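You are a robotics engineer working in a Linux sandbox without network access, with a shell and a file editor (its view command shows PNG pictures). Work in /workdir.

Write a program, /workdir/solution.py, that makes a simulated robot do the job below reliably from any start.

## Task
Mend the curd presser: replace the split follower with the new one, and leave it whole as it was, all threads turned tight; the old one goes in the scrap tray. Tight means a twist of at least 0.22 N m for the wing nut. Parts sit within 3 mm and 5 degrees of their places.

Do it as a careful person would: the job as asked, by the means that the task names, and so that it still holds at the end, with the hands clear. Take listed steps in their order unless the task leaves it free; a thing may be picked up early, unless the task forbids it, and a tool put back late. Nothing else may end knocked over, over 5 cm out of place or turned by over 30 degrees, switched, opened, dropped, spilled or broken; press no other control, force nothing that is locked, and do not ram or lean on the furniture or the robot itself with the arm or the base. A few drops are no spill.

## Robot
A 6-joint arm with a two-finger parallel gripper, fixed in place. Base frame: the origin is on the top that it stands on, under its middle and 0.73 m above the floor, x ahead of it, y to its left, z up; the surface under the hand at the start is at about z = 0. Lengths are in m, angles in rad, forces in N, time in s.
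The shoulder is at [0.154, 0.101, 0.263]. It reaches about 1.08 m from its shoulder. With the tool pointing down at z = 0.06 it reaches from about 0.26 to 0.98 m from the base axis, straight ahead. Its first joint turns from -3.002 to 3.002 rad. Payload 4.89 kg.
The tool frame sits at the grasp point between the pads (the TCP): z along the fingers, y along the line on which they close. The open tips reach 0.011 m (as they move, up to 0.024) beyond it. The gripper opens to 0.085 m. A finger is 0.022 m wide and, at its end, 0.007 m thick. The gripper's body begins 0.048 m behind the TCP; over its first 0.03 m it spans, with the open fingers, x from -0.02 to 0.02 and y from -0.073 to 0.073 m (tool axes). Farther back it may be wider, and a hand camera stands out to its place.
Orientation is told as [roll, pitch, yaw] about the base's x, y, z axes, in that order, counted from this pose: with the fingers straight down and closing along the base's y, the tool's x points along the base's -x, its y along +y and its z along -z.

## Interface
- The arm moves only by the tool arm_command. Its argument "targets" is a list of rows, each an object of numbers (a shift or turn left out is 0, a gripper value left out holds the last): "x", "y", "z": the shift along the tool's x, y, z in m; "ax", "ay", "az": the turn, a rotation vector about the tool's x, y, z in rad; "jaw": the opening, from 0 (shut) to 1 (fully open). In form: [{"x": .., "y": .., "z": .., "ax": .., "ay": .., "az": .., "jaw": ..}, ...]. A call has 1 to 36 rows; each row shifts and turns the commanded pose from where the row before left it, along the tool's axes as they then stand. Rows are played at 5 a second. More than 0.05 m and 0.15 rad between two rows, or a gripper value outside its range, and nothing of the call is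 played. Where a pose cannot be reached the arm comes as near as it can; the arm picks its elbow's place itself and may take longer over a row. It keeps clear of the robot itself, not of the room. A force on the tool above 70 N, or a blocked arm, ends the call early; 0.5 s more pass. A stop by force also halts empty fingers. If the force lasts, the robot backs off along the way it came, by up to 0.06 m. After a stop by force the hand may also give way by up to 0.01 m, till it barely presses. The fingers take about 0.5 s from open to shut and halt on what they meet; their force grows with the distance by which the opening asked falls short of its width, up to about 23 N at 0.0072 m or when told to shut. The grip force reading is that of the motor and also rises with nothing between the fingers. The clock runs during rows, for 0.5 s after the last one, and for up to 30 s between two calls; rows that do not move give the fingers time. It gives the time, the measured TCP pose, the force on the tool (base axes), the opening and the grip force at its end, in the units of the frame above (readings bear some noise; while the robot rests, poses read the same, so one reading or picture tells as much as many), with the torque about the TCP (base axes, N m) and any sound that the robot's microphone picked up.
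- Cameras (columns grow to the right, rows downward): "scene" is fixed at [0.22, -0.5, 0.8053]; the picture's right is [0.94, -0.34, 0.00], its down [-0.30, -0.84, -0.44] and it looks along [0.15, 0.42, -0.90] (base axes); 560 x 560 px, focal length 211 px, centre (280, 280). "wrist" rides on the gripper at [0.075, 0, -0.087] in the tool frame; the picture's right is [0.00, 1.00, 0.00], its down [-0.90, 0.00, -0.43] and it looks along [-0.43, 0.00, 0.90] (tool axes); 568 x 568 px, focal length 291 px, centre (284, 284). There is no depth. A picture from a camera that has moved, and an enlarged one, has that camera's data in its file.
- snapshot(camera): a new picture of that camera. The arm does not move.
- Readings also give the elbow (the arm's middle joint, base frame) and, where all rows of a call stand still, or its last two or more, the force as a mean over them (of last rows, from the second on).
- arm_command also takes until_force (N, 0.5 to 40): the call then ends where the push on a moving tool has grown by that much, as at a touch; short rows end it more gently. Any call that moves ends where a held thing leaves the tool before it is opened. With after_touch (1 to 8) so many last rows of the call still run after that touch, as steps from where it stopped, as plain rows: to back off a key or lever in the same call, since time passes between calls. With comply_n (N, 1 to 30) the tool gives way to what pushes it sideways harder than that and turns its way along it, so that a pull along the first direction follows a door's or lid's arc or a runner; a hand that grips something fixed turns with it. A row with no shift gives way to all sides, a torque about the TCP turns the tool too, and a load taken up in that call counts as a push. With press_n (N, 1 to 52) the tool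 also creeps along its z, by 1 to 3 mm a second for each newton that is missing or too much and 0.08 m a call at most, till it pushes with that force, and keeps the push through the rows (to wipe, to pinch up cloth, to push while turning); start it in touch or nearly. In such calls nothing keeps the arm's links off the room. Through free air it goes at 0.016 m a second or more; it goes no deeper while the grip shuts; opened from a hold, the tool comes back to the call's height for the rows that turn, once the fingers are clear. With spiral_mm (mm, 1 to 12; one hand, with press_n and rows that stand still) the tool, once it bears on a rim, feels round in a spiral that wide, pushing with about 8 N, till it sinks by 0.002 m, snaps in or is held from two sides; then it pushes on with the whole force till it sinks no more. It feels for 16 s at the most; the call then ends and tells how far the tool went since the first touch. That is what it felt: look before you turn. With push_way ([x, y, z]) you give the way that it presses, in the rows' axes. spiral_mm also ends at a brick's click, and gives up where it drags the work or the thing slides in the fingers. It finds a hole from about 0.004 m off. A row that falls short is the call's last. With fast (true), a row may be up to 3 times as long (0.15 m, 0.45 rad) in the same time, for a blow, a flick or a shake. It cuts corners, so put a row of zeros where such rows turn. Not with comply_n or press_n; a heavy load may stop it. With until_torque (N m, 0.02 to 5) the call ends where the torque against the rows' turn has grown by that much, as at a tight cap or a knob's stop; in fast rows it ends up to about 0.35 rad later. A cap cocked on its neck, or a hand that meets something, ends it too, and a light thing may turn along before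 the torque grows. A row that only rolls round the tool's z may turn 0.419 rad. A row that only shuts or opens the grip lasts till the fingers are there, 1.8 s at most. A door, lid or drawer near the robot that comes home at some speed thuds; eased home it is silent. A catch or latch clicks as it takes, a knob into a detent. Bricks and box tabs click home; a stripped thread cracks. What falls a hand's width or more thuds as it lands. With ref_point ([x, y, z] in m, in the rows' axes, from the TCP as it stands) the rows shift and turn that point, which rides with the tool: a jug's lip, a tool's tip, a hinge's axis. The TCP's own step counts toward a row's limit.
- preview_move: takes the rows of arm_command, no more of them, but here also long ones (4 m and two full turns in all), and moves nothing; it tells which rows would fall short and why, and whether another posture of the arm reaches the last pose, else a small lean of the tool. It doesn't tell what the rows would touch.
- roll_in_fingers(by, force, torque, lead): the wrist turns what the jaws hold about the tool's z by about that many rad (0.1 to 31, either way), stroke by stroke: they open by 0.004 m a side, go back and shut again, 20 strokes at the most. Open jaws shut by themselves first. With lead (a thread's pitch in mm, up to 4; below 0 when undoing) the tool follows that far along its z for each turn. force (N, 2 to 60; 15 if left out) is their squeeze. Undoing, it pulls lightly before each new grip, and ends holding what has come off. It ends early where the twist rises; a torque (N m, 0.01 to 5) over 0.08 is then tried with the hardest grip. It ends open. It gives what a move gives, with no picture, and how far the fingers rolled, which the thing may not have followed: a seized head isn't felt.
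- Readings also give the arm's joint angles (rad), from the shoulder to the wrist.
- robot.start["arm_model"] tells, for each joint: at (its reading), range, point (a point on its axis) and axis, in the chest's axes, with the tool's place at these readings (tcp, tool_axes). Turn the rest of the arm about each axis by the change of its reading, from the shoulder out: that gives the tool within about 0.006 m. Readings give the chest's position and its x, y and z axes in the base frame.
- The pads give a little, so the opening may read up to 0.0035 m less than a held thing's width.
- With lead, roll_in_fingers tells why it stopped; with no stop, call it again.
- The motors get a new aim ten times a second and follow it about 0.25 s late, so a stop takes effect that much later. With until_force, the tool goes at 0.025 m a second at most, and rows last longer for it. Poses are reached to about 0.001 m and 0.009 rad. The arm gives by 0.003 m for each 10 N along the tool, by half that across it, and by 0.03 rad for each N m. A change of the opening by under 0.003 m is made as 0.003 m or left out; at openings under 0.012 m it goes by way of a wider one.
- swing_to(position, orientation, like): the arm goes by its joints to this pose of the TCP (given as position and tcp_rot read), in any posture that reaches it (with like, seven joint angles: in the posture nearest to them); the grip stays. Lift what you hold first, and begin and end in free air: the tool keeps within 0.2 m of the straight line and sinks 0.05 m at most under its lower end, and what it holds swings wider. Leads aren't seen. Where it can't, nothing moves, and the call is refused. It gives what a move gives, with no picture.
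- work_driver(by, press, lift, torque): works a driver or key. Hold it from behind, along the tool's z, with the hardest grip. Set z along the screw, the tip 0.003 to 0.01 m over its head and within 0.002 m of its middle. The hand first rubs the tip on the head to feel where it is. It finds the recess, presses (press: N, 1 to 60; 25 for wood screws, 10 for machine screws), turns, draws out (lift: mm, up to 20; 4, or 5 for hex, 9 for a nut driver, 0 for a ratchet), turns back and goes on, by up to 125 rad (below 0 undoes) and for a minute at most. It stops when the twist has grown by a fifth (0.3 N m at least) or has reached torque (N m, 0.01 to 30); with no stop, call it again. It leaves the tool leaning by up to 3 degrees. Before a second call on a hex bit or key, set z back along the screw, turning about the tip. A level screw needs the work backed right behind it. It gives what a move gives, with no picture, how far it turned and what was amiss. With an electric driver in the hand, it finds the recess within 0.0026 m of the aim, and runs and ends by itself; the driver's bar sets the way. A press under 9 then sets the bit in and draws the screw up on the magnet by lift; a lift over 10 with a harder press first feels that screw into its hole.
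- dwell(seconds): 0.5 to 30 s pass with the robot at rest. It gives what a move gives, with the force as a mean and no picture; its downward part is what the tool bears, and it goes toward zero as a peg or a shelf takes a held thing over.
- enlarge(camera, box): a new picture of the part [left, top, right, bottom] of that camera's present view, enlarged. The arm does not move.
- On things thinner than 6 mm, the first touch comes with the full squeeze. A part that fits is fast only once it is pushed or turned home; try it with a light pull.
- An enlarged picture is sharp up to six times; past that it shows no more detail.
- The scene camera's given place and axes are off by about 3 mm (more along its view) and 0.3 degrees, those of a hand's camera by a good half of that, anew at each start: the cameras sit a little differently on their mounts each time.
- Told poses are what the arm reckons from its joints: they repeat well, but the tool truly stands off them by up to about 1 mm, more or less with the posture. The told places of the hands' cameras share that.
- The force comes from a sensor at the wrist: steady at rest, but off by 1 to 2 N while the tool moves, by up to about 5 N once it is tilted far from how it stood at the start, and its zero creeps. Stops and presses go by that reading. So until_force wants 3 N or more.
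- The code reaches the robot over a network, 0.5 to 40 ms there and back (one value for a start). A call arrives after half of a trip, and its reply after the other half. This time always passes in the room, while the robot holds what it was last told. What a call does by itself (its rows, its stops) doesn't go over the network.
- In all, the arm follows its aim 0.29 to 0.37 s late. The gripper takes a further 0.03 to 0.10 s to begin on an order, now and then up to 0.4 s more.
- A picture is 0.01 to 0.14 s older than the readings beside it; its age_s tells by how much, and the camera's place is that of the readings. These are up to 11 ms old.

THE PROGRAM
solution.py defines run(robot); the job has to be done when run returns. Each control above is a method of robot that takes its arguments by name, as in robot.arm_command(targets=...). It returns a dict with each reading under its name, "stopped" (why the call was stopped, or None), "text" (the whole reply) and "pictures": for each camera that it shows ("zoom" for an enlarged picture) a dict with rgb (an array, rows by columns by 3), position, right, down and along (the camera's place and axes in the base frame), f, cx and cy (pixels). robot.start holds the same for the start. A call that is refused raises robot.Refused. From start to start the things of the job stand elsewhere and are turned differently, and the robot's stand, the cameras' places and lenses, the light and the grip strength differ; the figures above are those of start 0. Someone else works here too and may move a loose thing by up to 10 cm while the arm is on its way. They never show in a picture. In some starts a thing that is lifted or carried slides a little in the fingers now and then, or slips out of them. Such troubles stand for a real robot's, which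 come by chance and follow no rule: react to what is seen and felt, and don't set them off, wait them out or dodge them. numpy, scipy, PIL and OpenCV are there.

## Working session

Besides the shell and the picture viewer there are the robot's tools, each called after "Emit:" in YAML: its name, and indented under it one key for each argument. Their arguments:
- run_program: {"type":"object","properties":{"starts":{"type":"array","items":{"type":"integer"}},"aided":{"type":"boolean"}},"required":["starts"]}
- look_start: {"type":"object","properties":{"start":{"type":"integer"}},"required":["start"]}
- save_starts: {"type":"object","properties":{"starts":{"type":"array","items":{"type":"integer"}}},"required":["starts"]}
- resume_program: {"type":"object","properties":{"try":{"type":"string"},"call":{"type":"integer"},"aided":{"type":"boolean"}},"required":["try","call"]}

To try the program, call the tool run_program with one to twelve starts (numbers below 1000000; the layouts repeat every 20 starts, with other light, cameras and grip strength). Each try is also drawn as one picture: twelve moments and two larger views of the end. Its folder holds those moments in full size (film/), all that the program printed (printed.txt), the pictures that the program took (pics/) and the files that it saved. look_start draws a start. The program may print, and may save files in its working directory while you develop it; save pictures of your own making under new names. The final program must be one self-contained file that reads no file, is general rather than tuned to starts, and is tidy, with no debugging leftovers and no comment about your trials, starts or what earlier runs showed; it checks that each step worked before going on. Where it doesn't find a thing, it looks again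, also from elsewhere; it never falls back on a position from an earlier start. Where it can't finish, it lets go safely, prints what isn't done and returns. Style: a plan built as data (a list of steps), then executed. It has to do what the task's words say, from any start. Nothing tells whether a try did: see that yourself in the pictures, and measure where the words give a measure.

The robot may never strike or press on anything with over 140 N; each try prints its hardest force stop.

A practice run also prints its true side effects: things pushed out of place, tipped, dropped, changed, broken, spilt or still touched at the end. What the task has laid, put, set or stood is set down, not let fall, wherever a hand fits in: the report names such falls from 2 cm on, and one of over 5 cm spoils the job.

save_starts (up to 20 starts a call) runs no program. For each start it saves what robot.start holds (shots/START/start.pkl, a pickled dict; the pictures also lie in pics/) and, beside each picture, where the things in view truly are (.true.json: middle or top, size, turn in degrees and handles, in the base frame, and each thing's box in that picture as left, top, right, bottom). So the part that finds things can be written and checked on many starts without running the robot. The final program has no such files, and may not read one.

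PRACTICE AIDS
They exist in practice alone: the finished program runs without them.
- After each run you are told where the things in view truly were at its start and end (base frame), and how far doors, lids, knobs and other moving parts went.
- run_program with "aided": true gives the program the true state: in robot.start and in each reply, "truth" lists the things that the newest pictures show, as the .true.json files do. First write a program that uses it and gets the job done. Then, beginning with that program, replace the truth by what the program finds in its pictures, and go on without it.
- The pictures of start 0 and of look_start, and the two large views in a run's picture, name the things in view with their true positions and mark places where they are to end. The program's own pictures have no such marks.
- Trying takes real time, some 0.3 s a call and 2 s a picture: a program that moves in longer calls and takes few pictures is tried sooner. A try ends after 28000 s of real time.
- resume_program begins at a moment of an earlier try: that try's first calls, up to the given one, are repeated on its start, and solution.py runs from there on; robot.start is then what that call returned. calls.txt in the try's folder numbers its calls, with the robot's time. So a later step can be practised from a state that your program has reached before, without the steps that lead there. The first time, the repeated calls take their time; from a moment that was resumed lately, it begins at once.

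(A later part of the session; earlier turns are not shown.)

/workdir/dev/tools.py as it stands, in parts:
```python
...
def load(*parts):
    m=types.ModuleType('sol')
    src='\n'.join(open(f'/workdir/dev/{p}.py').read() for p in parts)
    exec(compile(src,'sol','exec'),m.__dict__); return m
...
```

```bash
cd /workdir; cat dev/tools.py; echo ------; cat dev/base.py; echo ------; cat dev/t_cal2.py; echo -----; cat solution.py; cat dev/mont.py
```

```text
import pickle, json, glob, sys, time, numpy as np, cv2, math
from scipy.spatial.transform import Rotation
np.set_printoptions(precision=2,suppress=True,linewidth=200)
import importlib.util, types
def load(*parts):
    m=types.ModuleType('sol')
    src='\n'.join(open(f'/workdir/dev/{p}.py').read() for p in parts)
    exec(compile(src,'sol','exec'),m.__dict__); return m
def toolpose(pos,rot):
    T=np.eye(4); T[:3,:3]=Rotation.from_euler('xyz',rot).as_matrix()@np.diag([-1.,1,-1]); T[:3,3]=pos; return T
def draw(S,view,items,zoom=1,text=''):
    im=cv2.resize(view.rgb.clip(0,255).astype('u1'),None,fx=zoom,fy=zoom,interpolation=cv2.INTER_CUBIC)
    for shape,pose in items:
        pts,across,found,w=S.match_edges(view,shape,pose,0)
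        if not len(pts): continue
        px=view.project(S.apply(pose,pts)); miss=np.abs(((px-found)*across).sum(1))
        sl=max(1.2,0.25e-3*view.scale(pose[:3,3]))
        for p,m,ww in zip(px,miss,w):
            cv2.circle(im,tuple(int(round(x*16)) for x in (p+0.5)*zoom-0.5),16,(0,255,0) if m<sl and ww>0.2 else (255,0,255),-1,cv2.LINE_AA,4)
    cv2.putText(im,text,(4,16),0,0.5,(255,255,0),1)
    return im
def sheet(ims,out='/tmp/m.png',cols=3,size=None):
    size=size or ims[0].shape[0]; rows=(len(ims)+cols-1)//cols
    W=np.zeros((rows*size,cols*size,3),'u1')
    for k,im in enumerate(ims): W[k//cols*size:(k//cols+1)*size,k%cols*size:(k%cols+1)*size]=cv2.resize(im,(size,size),interpolation=cv2.INTER_AREA)
    cv2.imwrite(out,W[...,::-1])
def truepose(S,t):
    return S.shift(t['centre'][0],t['centre'][1],t['foot_top_z'][0])@S.turn(z=math.radians(t['yaw']))
def readpic(path):
    d=json.load(open(path[:-4]+'.json')); d['rgb']=cv2.imread(path)[...,::-1].copy(); return d
def tool_of(pic):
    # tool pose from the told wrist camera
    C=np.eye(4); C[:3,:3]=Rotation.from_matrix(np.column_stack([pic['right'],pic['down'],pic['along']])).as_matrix(); C[:3,3]=pic['position']
    M=np.eye(4); a=0.4444; M[:3,:3]=np.column_stack([[0,1,0],[-math.cos(a),0,-math.sin(a)],[-math.sin(a),0,math.cos(a)]]); M[:3,3]=[0.075,0,-0.087]
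    return C@np.linalg.inv(M)
------
import math, pickle
import numpy as np
from scipy.spatial.transform import Rotation as Rot
PI=math.pi
R0 = np.diag([-1.0, 1.0, -1.0])
def rot_of(rpy): return Rot.from_euler('xyz', rpy).as_matrix() @ R0
def down(yaw, lean=0.0): return rot_of([0,0,yaw]) @ Rot.from_rotvec([0,lean,0]).as_matrix()
class Arm:
    def __init__(s, robot):
        s.r = robot; s.yaw=None; s.take(robot.start); s.sync()
    def take(s, rep):
        s.last = rep
        s.mp = np.array(rep['position']); s.mR = rot_of(rep['tcp_rot'])
        return rep
    def sync(s):
        s.p=s.mp.copy(); s.R=s.mR.copy()
        j=s.last['joint angles']; y=s.last['tcp_rot'][2]; ref=j[0]-j[6]
        s.yaw=ref+(y-ref+PI)%(2*PI)-PI
    def cmd(s, rows, **kw):
        rep=s.take(s.r.arm_command(targets=rows, **kw))
        for r in rows:
            s.p=s.p+s.R@np.array([r.get(k,0) for k in 'xyz'])
            s.R=s.R@Rot.from_rotvec([r.get(k,0) for k in ('ax','ay','az')]).as_matrix()
            s.yaw-=r.get('az',0)
        if rep['stopped'] or 'press_n' in kw or 'comply_n' in kw: s.sync()
        return rep
    def go(s, p, yaw=None, lean=0, jaw=None, step=0.04, **kw):
        p=np.array(p,float); yaw=s.yaw if yaw is None else yaw
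        E=Rot.from_matrix(down(s.yaw).T@s.R).as_rotvec(); E1=np.array([0,lean,0.])
        n=max(1,math.ceil(max(np.linalg.norm(p-s.p)/step,(abs(yaw-s.yaw)+np.linalg.norm(E1-E))/0.14)))
        rows=[];pc,Rc=s.p,s.R
        for i in range(1,n+1):
            f=i/n; pn=s.p+(p-s.p)*f; Rn=down(s.yaw+(yaw-s.yaw)*f)@Rot.from_rotvec(E+(E1-E)*f).as_matrix()
            v=list(Rc.T@(pn-pc))+list(Rot.from_matrix(Rc.T@Rn).as_rotvec())
            rows.append({k:float(x) for k,x in zip(('x','y','z','ax','ay','az'),v)}); pc,Rc=pn,Rn
        if jaw is not None: rows[0]['jaw']=jaw
        for i in range(0,len(rows),36):
            rep = s.cmd(rows[i:i+36], **kw)
            if rep['stopped']: return rep
        s.yaw=yaw
        return rep
    def z(s,z,**kw): return s.go([s.p[0],s.p[1],z],**kw)
def tr(rep,name):
    return [(t['centre'],t['yaw'],t['tilt']) for t in rep.get('truth',[]) if t['name']==name]
def extra(rep):
    known=('t:','position','tcp_rot','ft_force','torque:','finger_gap','grasp_force','joint angles','elbow','joints allow','chest','mean force')
    return ' | '.join(l for l in rep['text'].split('\n') if not l.startswith(known))
def sh(tag,rep,more=''):
    p=np.array(rep['position'])*1000; r=np.array(rep['tcp_rot'])*1000
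    print(f"{tag} t{rep['t']} p {p[0]:.1f} {p[1]:.1f} {p[2]:.1f} r {r[0]:.0f} {r[1]:.0f} {r[2]:.0f} F{rep['ft_force']} T{rep['torque']} g{rep['finger_gap']*1000:.1f}/{rep['grasp_force']}",rep['stopped'] or '',extra(rep),more)
def s(tag,rep,more=''):
    st=rep['stopped']; r=dict(rep); r['stopped']=(st or '')[:50]; r['text']='\n'.join(l for l in rep['text'].split('\n') if 'commanded pose now' not in l); sh(tag,r,more)
------
from tools import *
S=load('p1_vision')
for st in [5,0,2,6,13,17]:
    L=pickle.load(open(f'/workdir/runs/009_start{st}/views.pkl','rb'))
    T={t['name']:t for t in L[0]['truth']}
    P=truepose(S,T['cross bar']); P[2,3]=0
    for e in L:
        if e['tag'] not in('cal','high'): continue
        v=S.View(e['pic'],toolpose(e['pos'],e['rot']),e['gap'])
        def model(n,view): return P, view.told@S.nudge(n)
        n=S.adjust([v],S.PRESSER,model,[.003]*3+[.005]*3,[.008,.006,.004,.003,.002,.001,.001])
        v.camera=v.told@S.nudge(n)
        d=np.linalg.inv(v.tool)@tool_of(e['pic'])
        print(st,e['tag'],np.array(e['pos'])*1e3,e['rot'],'cam',n[:3]*1e3,np.degrees(n[3:]),round(S.support(v,S.PRESSER,P),2),'told-tool',d[:3,3]*1e3)
-----
import math, pickle
import numpy as np
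from scipy.spatial.transform import Rotation as Rot
PI=math.pi
R0 = np.diag([-1.0, 1.0, -1.0])
def rot_of(rpy): return Rot.from_euler('xyz', rpy).as_matrix() @ R0
def down(yaw, lean=0.0): return rot_of([0,0,yaw]) @ Rot.from_rotvec([0,lean,0]).as_matrix()
class Arm:
    def __init__(s, robot):
        s.r = robot; s.yaw=None; s.take(robot.start); s.sync()
    def take(s, rep):
        s.last = rep
        s.mp = np.array(rep['position']); s.mR = rot_of(rep['tcp_rot'])
        return rep
    def sync(s):
        s.p=s.mp.copy(); s.R=s.mR.copy()
        j=s.last['joint angles']; y=s.last['tcp_rot'][2]; ref=j[0]-j[6]
        s.yaw=ref+(y-ref+PI)%(2*PI)-PI
    def cmd(s, rows, **kw):
        rep=s.take(s.r.arm_command(targets=rows, **kw))
        for r in rows:
            s.p=s.p+s.R@np.array([r.get(k,0) for k in 'xyz'])
            s.R=s.R@Rot.from_rotvec([r.get(k,0) for k in ('ax','ay','az')]).as_matrix()
            s.yaw-=r.get('az',0)
        if rep['stopped'] or 'press_n' in kw or 'comply_n' in kw: s.sync()
        return rep
    def go(s, p, yaw=None, lean=0, jaw=None, step=0.04, **kw):
        p=np.array(p,float); yaw=s.yaw if yaw is None else yaw
        E=Rot.from_matrix(down(s.yaw).T@s.R).as_rotvec(); E1=np.array([0,lean,0.])
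        n=max(1,math.ceil(max(np.linalg.norm(p-s.p)/step,(abs(yaw-s.yaw)+np.linalg.norm(E1-E))/0.14)))
        rows=[];pc,Rc=s.p,s.R
        for i in range(1,n+1):
            f=i/n; pn=s.p+(p-s.p)*f; Rn=down(s.yaw+(yaw-s.yaw)*f)@Rot.from_rotvec(E+(E1-E)*f).as_matrix()
            v=list(Rc.T@(pn-pc))+list(Rot.from_matrix(Rc.T@Rn).as_rotvec())
            rows.append({k:float(x) for k,x in zip(('x','y','z','ax','ay','az'),v)}); pc,Rc=pn,Rn
        if jaw is not None: rows[0]['jaw']=jaw
        for i in range(0,len(rows),36):
            rep = s.cmd(rows[i:i+36], **kw)
            if rep['stopped']: return rep
        s.yaw=yaw
        return rep
    def z(s,z,**kw): return s.go([s.p[0],s.p[1],z],**kw)
def tr(rep,name):
    return [(t['centre'],t['yaw'],t['tilt']) for t in rep.get('truth',[]) if t['name']==name]
def extra(rep):
    known=('t:','position','tcp_rot','ft_force','torque:','finger_gap','grasp_force','joint angles','elbow','joints allow','chest','mean force')
    return ' | '.join(l for l in rep['text'].split('\n') if not l.startswith(known))
def sh(tag,rep,more=''):
    p=np.array(rep['position'])*1000; r=np.array(rep['tcp_rot'])*1000
    print(f"{tag} t{rep['t']} p {p[0]:.1f} {p[1]:.1f} {p[2]:.1f} r {r[0]:.0f} {r[1]:.0f} {r[2]:.0f} F{rep['ft_force']} T{rep['torque']} g{rep['finger_gap']*1000:.1f}/{rep['grasp_force']}",rep['stopped'] or '',extra(rep),more)
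def s(tag,rep,more=''):
    st=rep['stopped']; r=dict(rep); r['stopped']=(st or '')[:50]; r['text']='\n'.join(l for l in rep['text'].split('\n') if 'commanded pose now' not in l); sh(tag,r,more)
def run(robot):
    a=Arm(robot)
    T={t['name']:t for t in robot.start['truth']}
    c=np.array(T['cross bar']['centre'])*[1,1,0]
    print(robot.start['joint angles'],robot.start['elbow'],robot.start['arm_model']['range'])
    s('z',a.z(0.40))
    d=a.R.T@(c+[0,0,0.4]-a.p)
    print(robot.preview_move(targets=[dict(x=float(d[0]),y=float(d[1]),z=float(d[2]))])['text'])
    rep=a.go(c+[0,0,0.40],0); sh('go',rep); print(rep['joint angles'],rep['elbow'])
    try:
        rep=a.take(robot.swing_to(position=[float(x) for x in c+[0,0,0.4]],orientation=[0,0,0])); sh('swing',rep); print(rep['joint angles'])
    except robot.Refused as e: print('refused',e)
import sys
from PIL import Image, ImageDraw
def mont(files,out,cols=3,size=None):
    ims=[Image.open(f).convert('RGB') for f in files]
    size=size or max(max(i.size) for i in ims)
    rows=(len(ims)+cols-1)//cols
    W=Image.new('RGB',(cols*size,rows*size))
    for k,im in enumerate(ims):
        s=size/max(im.size)
        im=im.resize((int(im.width*s),int(im.height*s)),Image.LANCZOS)
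        ImageDraw.Draw(im).text((3,3),'/'.join(files[k].split('/')[-3:]),fill=(0,255,0))
        W.paste(im,((k%cols)*size,(k//cols)*size))
    W.save(out)
if __name__=='__main__':
    mont(sys.argv[4:],sys.argv[1],int(sys.argv[2]),int(sys.argv[3]))
```

```bash
cd /workdir; python3 - <<'E'
import pickle,glob
L=pickle.load(open('runs/009_start5/views.pkl','rb'))
print([e['tag'] for e in L])
for t in L[0]['truth']: print(t)
d=pickle.load(open('shots/5/start.pkl','rb'))
print(d.keys()); print(d['text']); print(d['arm_model'])
E
python3 dev/mont.py /tmp/m.png 3 560 start0/pics/000_scene.png start0/pics/000_wrist.png shots/5/pics/*scene.png shots/6/pics/*scene.png shots/9/pics/*scene.png shots/17/pics/*scene.png; ls runs/006_start5/pics runs/007_start5/pics | grep png | tr '\n' ' '
```

```text
['high', 'cal', 'cal', 'cal', 'cal', 'nutA', 'nutB', 'follower', 'follower', 'tray', 'side', 'side']
{'name': 'curd mould', 'centre': [0.3, -0.52, 0.062], 'size': [0.11, 0.11, 0.075], 'yaw': -90.0, 'tilt': 0, 'foot_top_z': [0.024, 0.099]}
{'name': 'new follower', 'centre': [0.217, -0.822, 0.033], 'size': [0.1, 0.1, 0.066], 'yaw': -50.0, 'tilt': 0, 'foot_top_z': [0.0, 0.066]}
{'name': 'cross bar', 'centre': [0.3, -0.52, 0.147], 'size': [0.216, 0.036, 0.018], 'yaw': -90.0, 'tilt': 0, 'foot_top_z': [0.138, 0.156]}
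{'name': 'wing nut', 'centre': [0.3, -0.435, 0.166], 'size': [0.042, 0.018, 0.021], 'yaw': -90.0, 'tilt': 0, 'foot_top_z': [0.156, 0.177]}
{'name': 'wing nut', 'centre': [0.3, -0.605, 0.166], 'size': [0.042, 0.018, 0.021], 'yaw': -90.0, 'tilt': 0, 'foot_top_z': [0.156, 0.177]}
{'name': 'split follower', 'centre': [0.3, -0.52, 0.105], 'size': [0.1, 0.1, 0.066], 'yaw': -90.0, 'tilt': 0, 'foot_top_z': [0.072, 0.138]}
{'name': 'scrap', 'top': [0.405, -0.25, 0.004], 'size': [0.164, 0.144], 'yaw': -90.0}
dict_keys(['stopped', 'text', 't', 'position', 'tcp_rot', 'ft_force', 'torque', 'finger_gap', 'grasp_force', 'joint angles', 'elbow', 'chest position', 'chest axes', 'pictures', 'arm_model'])
t: 0.0
position: [0.5775, -0.2232, 0.3996]
tcp_rot: [0.0, 0.002, -0.002]
ft_force: [-0.1, 0.1, -0.2]
torque: [-0.02, -0.02, 0.0]
finger_gap: 0.0852
grasp_force: 0.0
joint angles: [-0.646, 0.136, 0.0, 1.543, 1.679, 1.571, -0.646]
elbow: [0.1101, -0.0291, 0.6841]
chest position: [0.0001, 0.0001, 0.2629]
chest axes: [[1.0, -0.0004, 0.0], [0.0004, 1.0, 0.0], [0.0, 0.0, 1.0]]
{'at': [-0.64647, 0.13683, 0.0, 1.54287, 1.67866, 1.57115, -0.64595], 'range': [[-2.96706, 2.96706], [-1.65806, 1.95477], [0.0, 0.0], [0.03491, 2.86234], [-1.15192, 4.76475], [-2.96706, 2.96706], [-3.05433, 3.05433]], 'point': [[0.06, 0.0, 0.0], [0.1431, 0.1102, 0.0], [0.1431, 0.1102, 0.0], [0.1105, -0.0293, 0.4211], [0.4215, -0.264, 0.3785], [0.498, -0.1626, 0.3785], [0.5778, -0.2229, 0.2784]], 'axis': [[0.0, 0.0, 1.0], [0.6023, 0.7983, 0.0], [0.0, 0.0, 0.0], [0.6023, 0.7983, 0.0], [-0.6023, -0.7983, 0.0], [-0.7983, 0.6023, 0.0009], [-0.0009, 0.0002, -1.0]], 'slides': [False, False, False, False, False, False, False], 'tcp': [0.5776, -0.2228, 0.1364], 'tool_axes': [[-1.0, 0.0005, 0.0009], [0.0005, 1.0, 0.0002], [-0.0009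, 0.0002, -1.0]]}
089_zoom.png 095_zoom.png 097_zoom.png 098_wrist.png 127_zoom.png 135_wrist.png 138_wrist.png 141_wrist.png 142_zoom.png 149_wrist.png 152_wrist.png 153_wrist.png 157_zoom.png 161_wrist.png 164_wrist.png 166_wrist.png 172_wrist.png 175_wrist.png 180_zoom.png 183_wrist.png 189_wrist.png 194_wrist.png 204_wrist.png 209_wrist.png 214_wrist.png 223_zoom.png 229_zoom.png 231_zoom.png 
```

View /tmp/m.png

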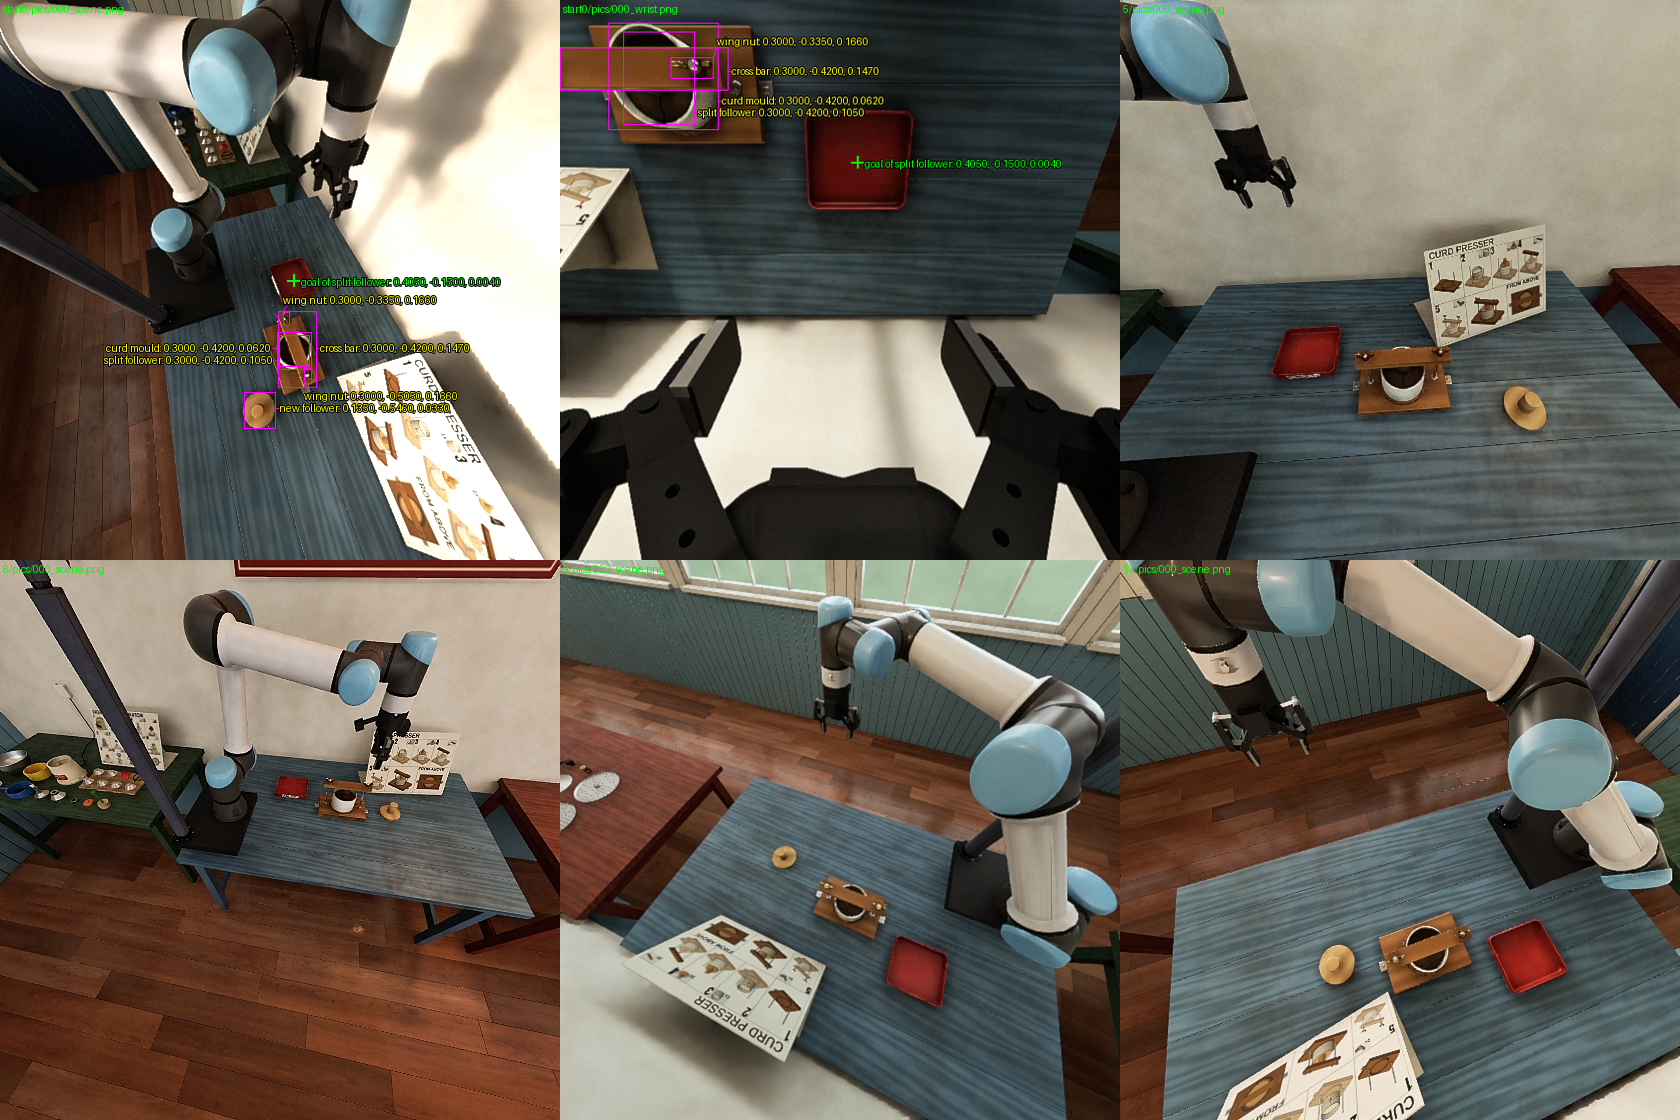

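```bash
cd /workdir; ls runs/006_start5/pics/*.png runs/007_start5/pics/*.png | tr '\n' ' '; python3 dev/mont.py /tmp/m.png 6 320 $(ls runs/006_start5/pics/*.png runs/007_start5/pics/*.png | head -30)
```

```text
runs/006_start5/pics/089_zoom.png runs/006_start5/pics/095_zoom.png runs/006_start5/pics/097_zoom.png runs/006_start5/pics/098_wrist.png runs/006_start5/pics/127_zoom.png runs/006_start5/pics/135_wrist.png runs/006_start5/pics/138_wrist.png runs/006_start5/pics/141_wrist.png runs/006_start5/pics/142_zoom.png runs/006_start5/pics/149_wrist.png runs/006_start5/pics/152_wrist.png runs/007_start5/pics/153_wrist.png runs/007_start5/pics/157_zoom.png runs/007_start5/pics/161_wrist.png runs/007_start5/pics/164_wrist.png runs/007_start5/pics/166_wrist.png runs/007_start5/pics/172_wrist.png runs/007_start5/pics/175_wrist.png runs/007_start5/pics/180_zoom.png runs/007_start5/pics/183_wrist.png runs/007_start5/pics/189_wrist.png runs/007_start5/pics/194_wrist.png runs/007_start5/pics/204_wrist.png runs/007_start5/pics/209_wrist.png runs/007_start5/pics/214_wrist.png runs/007_start5/pics/223_zoom.png runs/007_start5/pics/229_zoom.png runs/007_start5/pics/231_zoom.png 
```

View /tmp/m.png

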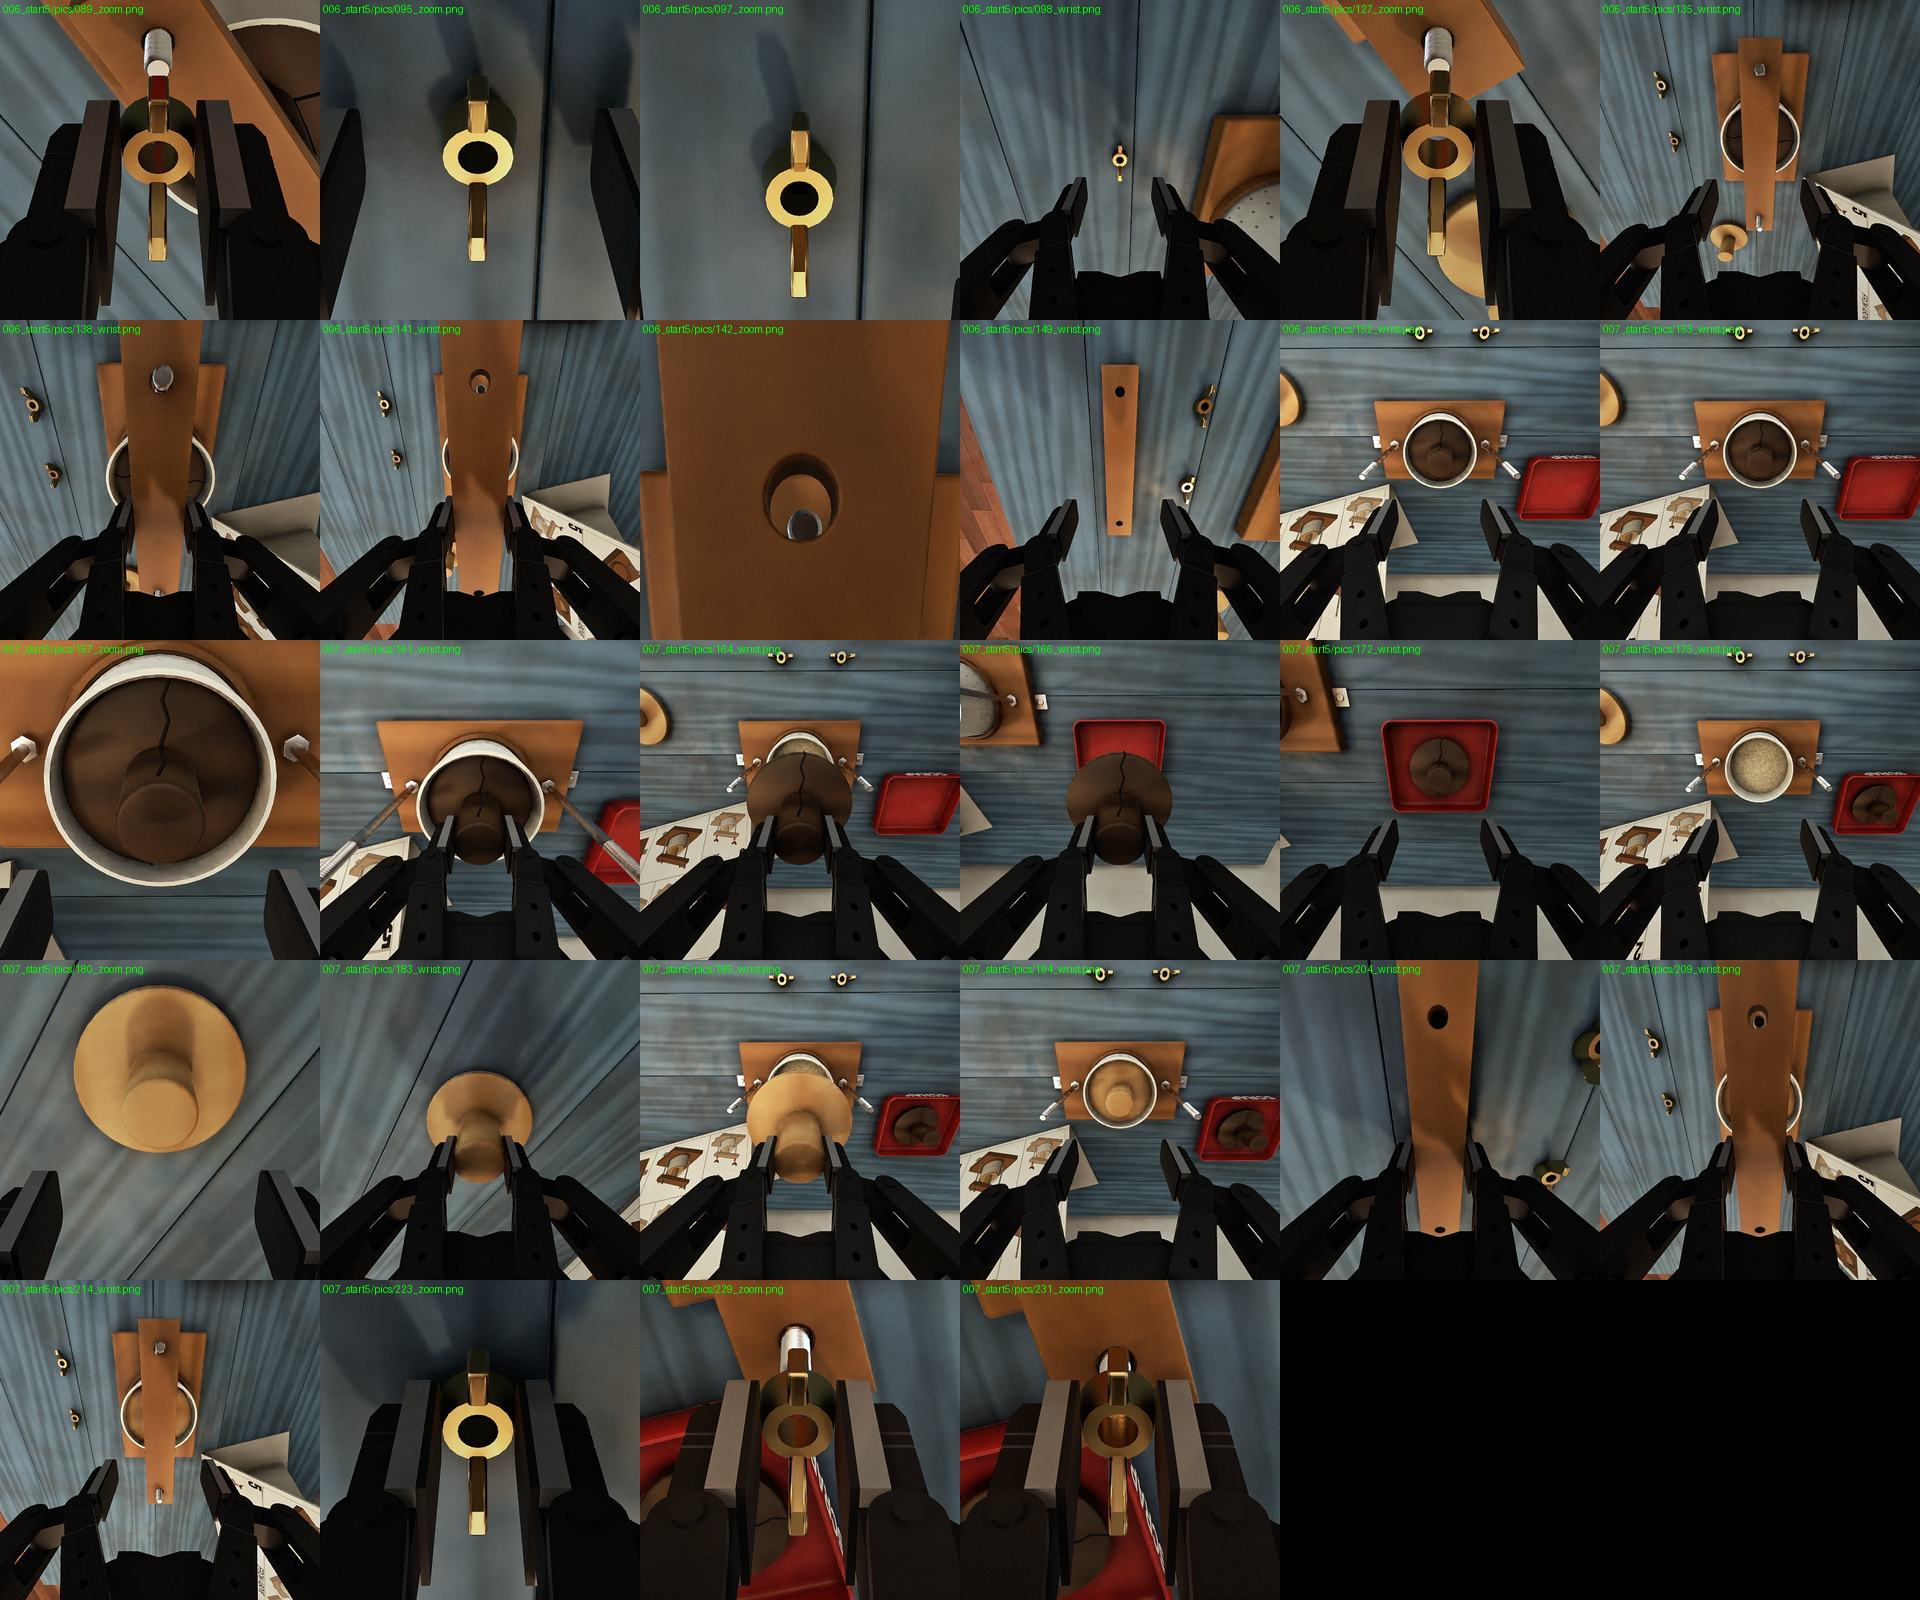

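```bash
cd /workdir; for s in 9 17 15; do cat runs/010_start$s/printed.txt | cut -c1-700; echo; done; grep -h -o "commanded pose now[^|]*" runs/*/printed.txt | sort | uniq -c | head; python3 - <<'E'
import pickle
for s in range(20):
    d=pickle.load(open(f'shots/{s}/start.pkl','rb'))
    print(s,d['position'],d['joint angles'],d['chest position'],d['arm_model']['point'][0],d['pictures']['scene']['position'],d['pictures']['scene']['f'],d['pictures']['wrist']['f'])
E
```

```text
[-2.07, 0.754, 0.0, 0.733, 1.489, 1.571, -2.07] [-0.074, -0.2589, 0.5729] [[-2.96706, 2.96706], [-1.65806, 1.95477], [0.0, 0.0], [0.03491, 2.86234], [-1.15192, 4.76475], [-2.96706, 2.96706], [-3.05433, 3.05433]]
z t0.9 p -197.1 -749.7 399.8 r -2 0 -2 F[-0.4, 0.0, -0.2] T[0.0, -0.06, 0.01] g85.0/0.1   
would fall short: row 1 (row 1: the arm would meet the robot's body; short by 0.493 m and 0.0 rad; another posture of the arm reaches the last pose)
go t1.7 p -188.7 -746.3 399.7 r -2 0 -2 F[-0.1, 0.2, -0.3] T[-0.05, -0.04, 0.01] g85.0/0.1  out of reach, approached as far as the arm can: row 1 (row 1: the arm would meet the robot's body; short by 0.029 m and 0.0 rad) 
[-2.063, 0.747, 0.0, 0.654, 1.401, 1.571, -2.063] [-0.07, -0.2581, 0.5748]
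swing t4.5 p 249.8 -521.2 400.1 r 0 0 -2 F[0.2, 0.1, 0.4] T[-0.01, 0.01, 0.0] g85.0/0.1   
[-1.466, 0.113, 0.0, 1.567, 1.681, 1.571, -1.464]

[-2.08, 0.857, 0.0, 0.311, 1.169, 1.571, -2.08] [-0.091, -0.2839, 0.541] [[-2.96706, 2.96706], [-1.65806, 1.95477], [0.0, 0.0], [0.03491, 2.86234], [-1.15192, 4.76475], [-2.96706, 2.96706], [-3.05433, 3.05433]]
z t1.1 p -204.7 -748.1 400.5 r 0 0 0 F[0.0, -0.2, 0.4] T[0.03, 0.0, 0.01] g85.1/0.1   
would fall short: row 1 (row 1: the arm would meet the robot's body; short by 0.441 m and 0.0 rad; another posture of the arm reaches the last pose)
go t2.0 p -203.6 -747.6 400.1 r 0 0 0 F[0.2, -0.4, 0.0] T[0.06, 0.03, 0.0] g85.1/0.1  out of reach, approached as far as the arm can: row 1 (row 1: the arm would meet the robot's body; short by 0.035 m and 0.0 rad) 
[-2.079, 0.771, 0.0, 0.609, 1.381, 1.571, -2.079] [-0.078, -0.262, 0.5677]
swing t3.8 p 200.4 -569.4 399.4 r -4 1 0 F[-0.2, -0.2, 0.0] T[0.04, -0.04, -0.02] g85.1/0.2   
[-1.559, 0.19, 0.0, 1.48, 1.674, 1.573, -1.559]

[-1.997, 0.737, 0.0, 0.838, 1.576, 1.571, -1.997] [-0.0519, -0.2631, 0.578] [[-2.96706, 2.96706], [-1.65806, 1.95477], [0.0, 0.0], [0.03491, 2.86234], [-1.15192, 4.76475], [-2.96706, 2.96706], [-3.05433, 3.05433]]
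z t1.1 p -139.4 -763.6 399.8 r -2 0 -2 F[0.2, 0.1, -0.7] T[-0.01, 0.03, -0.01] g85.3/0.1   
every row is in reach
go t3.7 p 200.8 -569.5 399.6 r -3 3 -2 F[-0.2, -0.4, -0.1] T[0.05, -0.04, 0.0] g85.3/0.1   
[-1.557, 0.19, 0.0, 1.48, 1.672, 1.574, -1.557] [0.0679, -0.0799, 0.68]
swing t4.6 p 200.3 -569.8 399.5 r 0 0 -2 F[-0.6, -0.8, -0.1] T[0.1, -0.07, -0.01] g85.3/0.1   
[-1.56, 0.192, 0.0, 1.478, 1.67, 1.571, -1.559]

      1 commanded pose now lies on the row's line, as far along as the tool got stopped in row 10: the force on the tool changed by as much as was asked; the commanded pose now lies on the row's line, as far along as the tool got 
      1 commanded pose now lies on the row's line, as far along as the tool got stopped in row 11: the force on the tool changed by as much as was asked; the commanded pose now lies on the row's line, as far along as the tool got 
      1 commanded pose now lies on the row's line, as far along as the tool got stopped in row 9: the force on the tool changed by as much as was asked; the commanded pose now lies on the row's line, as far along as the tool got 
0 [0.4481, -0.1798, 0.455] [-0.754, -0.204, 0.0, 1.73, 1.529, 1.569, -0.752] [0.0, 0.0, 0.2629] [0.06, 0.0, 0.0] [ 0.22   -0.5     0.8053] 210.8 291.0
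1 [0.4802, -0.3016, 0.4264] [-0.885, 0.019, 0.0, 1.602, 1.621, 1.571, -0.883] [-0.0, 0.0001, 0.263] [0.06, 0.0, 0.0] [ 0.4    -0.5     0.8053] 211.1 291.0
2 [0.4505, -0.2979, 0.382] [-0.929, -0.033, 0.0, 1.766, 1.733, 1.571, -0.929] [0.0001, -0.0, 0.263] [0.06, 0.0, 0.0] [ 0.22   -0.65    0.8053] 210.8 291.0
3 [0.3659, -0.3549, 0.4374] [-1.148, -0.101, 0.0, 1.688, 1.587, 1.573, -1.148] [-0.0, -0.0002, 0.2629] [0.06, 0.0, 0.0] [ 0.22   -0.65    0.8053] 269.7 291.0
4 [0.3424, -0.3298, 0.3744] [-1.176, -0.175, 0.0, 1.913, 1.738, 1.569, -1.176] [0.0001, -0.0, 0.2629] [0.06, 0.0, 0.0] [ 0.4    -0.5     0.8053] 245.9 291.0
5 [0.5775, -0.2232, 0.3996] [-0.646, 0.136, 0.0, 1.543, 1.679, 1.571, -0.646] [0.0001, 0.0001, 0.2629] [0.06, 0.0, 0.0] [ 0.05   -0.5     0.6453] 229.3 291.0
6 [0.5982, 0.0341, 0.3959] [-0.188, 0.079, 0.0, 1.616, 1.696, 1.571, -0.187] [-0.0, 0.0001, 0.2628] [0.06, 0.0, 0.0] [ 0.4    -0.65    0.8053] 217.6 291.0
7 [0.3748, -0.2539, 0.3746] [-1.016, -0.253, 0.0, 1.972, 1.719, 1.571, -1.016] [0.0, -0.0001, 0.263] [0.06, 0.0, 0.0] [ 0.4    -0.65    0.8053] 285.6 291.0
8 [0.0252, -0.4799, 0.3819] [-1.925, -0.058, 0.0, 1.791, 1.733, 1.571, -1.925] [0.0, -0.0, 0.263] [0.06, 0.0, 0.0] [ 0.4    -0.5     0.8053] 266.5 291.0
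9 [-0.1974, -0.7503, 0.3632] [-2.07, 0.754, 0.0, 0.733, 1.489, 1.571, -2.07] [-0.0, 0.0001, 0.263] [0.06, 0.0, 0.0] [ 0.4    -0.5     0.8053] 206.1 291.0
10 [0.4362, -0.1672, 0.3981] [-0.75, -0.241, 0.0, 1.904, 1.663, 1.567, -0.75] [-0.0001, 0.0, 0.2629] [0.06, 0.0, 0.0] [ 0.22   -0.5     0.8053] 187.7 291.0
11 [0.5445, -0.1333, 0.4548] [-0.538, -0.019, 0.0, 1.567, 1.55, 1.571, -0.538] [-0.0, -0.0001, 0.2629] [0.06, 0.0, 0.0] [ 0.22   -0.5     0.8052] 187.7 291.0
12 [0.4451, -0.3238, 0.4535] [-0.969, -0.017, 0.0, 1.569, 1.553, 1.571, -0.969] [0.0, 0.0, 0.263] [0.06, 0.0, 0.0] [ 0.221  -0.5     0.8031] 269.3 291.0
13 [0.1748, -0.4386, 0.3936] [-1.614, -0.131, 0.0, 1.827, 1.695, 1.571, -1.614] [0.0003, 0.0001, 0.2629] [0.06, 0.0, 0.0] [ 0.22   -0.65    0.8053] 237.0 291.0
14 [0.5433, -0.1665, 0.4415] [-0.597, 0.003, 0.0, 1.58, 1.583, 1.571, -0.597] [0.0, -0.0001, 0.263] [0.06, 0.0, 0.0] [ 0.22   -0.65    0.8053] 187.7 291.0
15 [-0.1398, -0.7633, 0.3345] [-1.997, 0.737, 0.0, 0.838, 1.576, 1.571, -1.997] [-0.0002, 0.0001, 0.263] [0.06, 0.0, 0.0] [ 0.22   -0.5     0.8053] 215.2 291.0
16 [0.0836, -0.4783, 0.4299] [-1.805, -0.075, 0.0, 1.682, 1.607, 1.571, -1.805] [0.0, 0.0, 0.263] [0.06, 0.0, 0.0] [ 0.4    -0.5     0.8053] 268.4 291.0
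17 [-0.205, -0.7483, 0.4524] [-2.08, 0.857, 0.0, 0.311, 1.169, 1.571, -2.08] [0.0001, -0.0002, 0.2629] [0.06, 0.0, 0.0] [ 0.22   -0.65    0.8053] 250.3 291.0
18 [0.4027, -0.4298, 0.4051] [-1.143, 0.101, 0.0, 1.567, 1.669, 1.571, -1.145] [-0.0002, -0.0, 0.2631] [0.06, 0.0, 0.0] [ 0.4    -0.65    0.8052] 288.0 291.0
19 [0.1673, -0.4768, 0.4356] [-1.627, -0.052, 0.0, 1.648, 1.595, 1.571, -1.625] [0.0001, 0.0001, 0.2629] [0.06, 0.0, 0.0] [ 0.4    -0.65    0.8053] 283.4 291.0
```

```bash
cd /workdir; ls runs/008_start5 runs/008_start5/film; cat runs/008_start5/printed.txt | cut -c1-330 | tail -60
```

```text
runs/008_start5:
calls.txt
film
film.png
pics
printed.txt
solution.py

runs/008_start5/film:
00_255s.png
01_269s.png
02_285s.png
03_302s.png
04_322s.png
05_340s.png
06_340s.png
07_359s.png
08_380s.png
09_400s.png
10_421s.png
11_441s.png
spiral t350.6 p 300.5 -432.0 187.0 r 7 7 1302 F[-0.1, -1.1, 0.6] T[0.11, -0.07, 0.03] g18.0/39.6 stopped in row 3: it sank and bears again, or is held from two sides; the commanded pose is now the measured one the tool went since the first touch: [0.0001, 0.0041, -0.0108] | stops so far: 1, the hardest at 70 N | stopped in row 3
[([0.3, -0.435, 0.174], 74.0, 0)]
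down t351.7 p 300.5 -432.0 187.0 r 7 7 1302 F[-0.2, -1.0, 0.3] T[0.12, -0.1, 0.03] g18.0/39.7 stopped in row 3: the force on the tool changed by stops so far: 1, the hardest at 70 N 
[([0.3, -0.435, 0.174], 74.0, 0)]
stroke t355.7 p 298.8 -437.3 186.5 r 0 -7 -1840 F[-1.6, -6.2, -0.8] T[0.02, 0.08, 0.04] g18.0/39.9  stops so far: 1, the hardest at 70 N 
[([0.3, -0.435, 0.173], -105.0, 0)]
stroke t361.4 p 299.6 -434.6 185.8 r 1 4 -1848 F[0.6, 1.9, 0.7] T[0.25, 0.07, 0.06] g18.0/39.8  stops so far: 1, the hardest at 70 N 
stroke t367.8 p 299.5 -434.7 184.8 r 4 2 -1841 F[-0.1, -0.6, 0.0] T[0.09, -0.04, 0.07] g18.0/39.8  stops so far: 1, the hardest at 70 N 
stroke t373.2 p 299.5 -434.9 184.1 r 0 1 -1846 F[-0.5, -0.3, 3.5] T[0.14, -0.03, 0.05] g18.0/39.6  stops so far: 1, the hardest at 70 N 
[([0.3, -0.435, 0.171], 74.0, 0)]
stroke t379.6 p 299.6 -434.7 183.2 r 2 0 -1845 F[-0.4, -0.3, -0.1] T[0.03, -0.06, 0.03] g18.0/36.8  stops so far: 1, the hardest at 70 N 
stroke t385.0 p 299.6 -434.6 182.2 r 0 2 -1842 F[0.7, 0.0, 0.1] T[0.01, 0.08, 0.06] g18.0/39.8  stops so far: 1, the hardest at 70 N 
stroke t390.8 p 299.5 -434.8 181.9 r 2 0 -1842 F[0.0, -0.6, -0.1] T[0.07, -0.02, 0.06] g18.0/39.8  stops so far: 1, the hardest at 70 N 
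stroke t397.2 p 299.6 -434.8 181.0 r 0 2 -1841 F[0.2, -0.4, -0.4] T[0.05, 0.02, 0.05] g18.0/39.8  stops so far: 1, the hardest at 70 N 
stroke t403.4 p 299.5 -434.7 180.2 r 2 0 -1850 F[0.5, -0.6, 2.2] T[0.1, 0.09, 0.06] g18.0/39.8  stops so far: 1, the hardest at 70 N 
stroke t409.2 p 299.5 -435.1 179.3 r 0 3 -1841 F[0.1, -0.1, -0.4] T[0.01, 0.01, 0.04] g18.0/39.9  stops so far: 1, the hardest at 70 N 
stroke t415.6 p 299.3 -435.0 178.5 r 2 2 -1843 F[0.3, -0.8, 0.4] T[0.09, 0.06, 0.04] g18.0/39.6  stops so far: 1, the hardest at 70 N 
[([0.3, -0.435, 0.167], -106.0, 0)]
stroke t421.4 p 299.4 -434.6 178.1 r 0 2 -1609 F[0.2, 0.1, 0.4] T[0.02, 0.01, -0.05] g17.6/39.6 stopped in row 9: the torque grew by the amount as stops so far: 1, the hardest at 70 N | stopped in row 9: the torque grew by the amount asked; the commanded pose is now the measured one 
[([0.3, -0.435, 0.166], 100.0, 0)]
stopped in row 9: the torque grew by the amount asked; the commanded pose is now the measured one
[([0.3, -0.435, 0.166], 100.0, 0)]
tight t422.6 p 299.4 -434.5 178.0 r 0 2 -1644 F[0.6, -0.6, 0.4] T[0.08, 0.06, 0.02] g17.6/40.0  stops so far: 1, the hardest at 70 N 
tight t423.9 p 299.5 -434.5 178.0 r 0 2 -1688 F[0.5, -0.6, 0.2] T[0.08, 0.09, -0.04] g17.2/40.1  stops so far: 1, the hardest at 70 N 
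tight t425.1 p 299.5 -434.5 178.0 r -2 2 -1728 F[0.5, -0.3, -0.3] T[0.04, 0.07, 0.01] g16.8/39.8  stops so far: 1, the hardest at 70 N 
tight t426.2 p 299.5 -434.5 178.0 r -2 0 -1765 F[-0.1, -1.0, 0.2] T[0.15, -0.02, 0.07] g16.8/39.9  stops so far: 1, the hardest at 70 N 
tight t427.4 p 299.4 -434.4 177.7 r -2 0 -1803 F[0.4, -0.6, -0.2] T[0.06, 0.04, 0.07] g16.8/40.5  stops so far: 1, the hardest at 70 N 
tight t428.6 p 299.5 -434.4 177.7 r -2 0 -1840 F[0.3, -1.0, -0.4] T[0.14, 0.04, 0.09] g16.8/40.1  stops so far: 1, the hardest at 70 N 
tight t429.9 p 299.5 -434.4 177.7 r -1 0 -1881 F[0.5, -0.9, 0.1] T[0.12, 0.04, 0.11] g16.8/39.9  stops so far: 1, the hardest at 70 N 
tight t431.1 p 299.5 -434.4 177.7 r -2 0 -1925 F[0.9, -0.7, 0.3] T[0.11, 0.12, 0.15] g16.4/40.1  stops so far: 1, the hardest at 70 N 
tight t432.3 p 299.5 -434.4 177.7 r -2 0 -1960 F[0.2, -0.4, -0.3] T[0.06, 0.03, 0.19] g16.4/39.9  stops so far: 1, the hardest at 70 N 
tight t433.5 p 299.6 -434.4 177.7 r -2 0 -1999 F[0.6, -1.5, 0.4] T[0.2, 0.07, 0.2] g16.8/39.5  stops so far: 1, the hardest at 70 N 
tight t434.7 p 299.6 -434.4 177.7 r -3 0 -2037 F[0.5, -0.7, -0.3] T[0.1, 0.06, 0.2] g16.8/39.7  stops so far: 1, the hardest at 70 N 
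tight t435.9 p 299.6 -434.3 177.7 r -3 0 -2075 F[-0.1, -0.6, 0.1] T[0.09, -0.02, 0.2] g16.8/39.7  stops so far: 1, the hardest at 70 N 
tight t437.1 p 299.7 -434.3 177.7 r -3 0 -2119 F[-0.2, -0.4, -0.5] T[0.04, -0.04, 0.27] g16.8/40.4  stops so far: 1, the hardest at 70 N 
tight t438.3 p 299.7 -434.3 177.6 r -3 0 -2156 F[-0.1, -0.5, -0.2] T[0.07, -0.01, 0.26] g16.8/40.2  stops so far: 1, the hardest at 70 N 
[([0.3, -0.435, 0.166], 81.0, 0)]
open t439.5 p 299.7 -434.3 177.6 r -3 0 -2164 F[0.1, -0.5, -0.4] T[0.08, 0.03, 0.04] g50.8/0.1  stops so far: 1, the hardest at 70 N 
[([0.3, -0.435, 0.166], 81.0, 0)]
```

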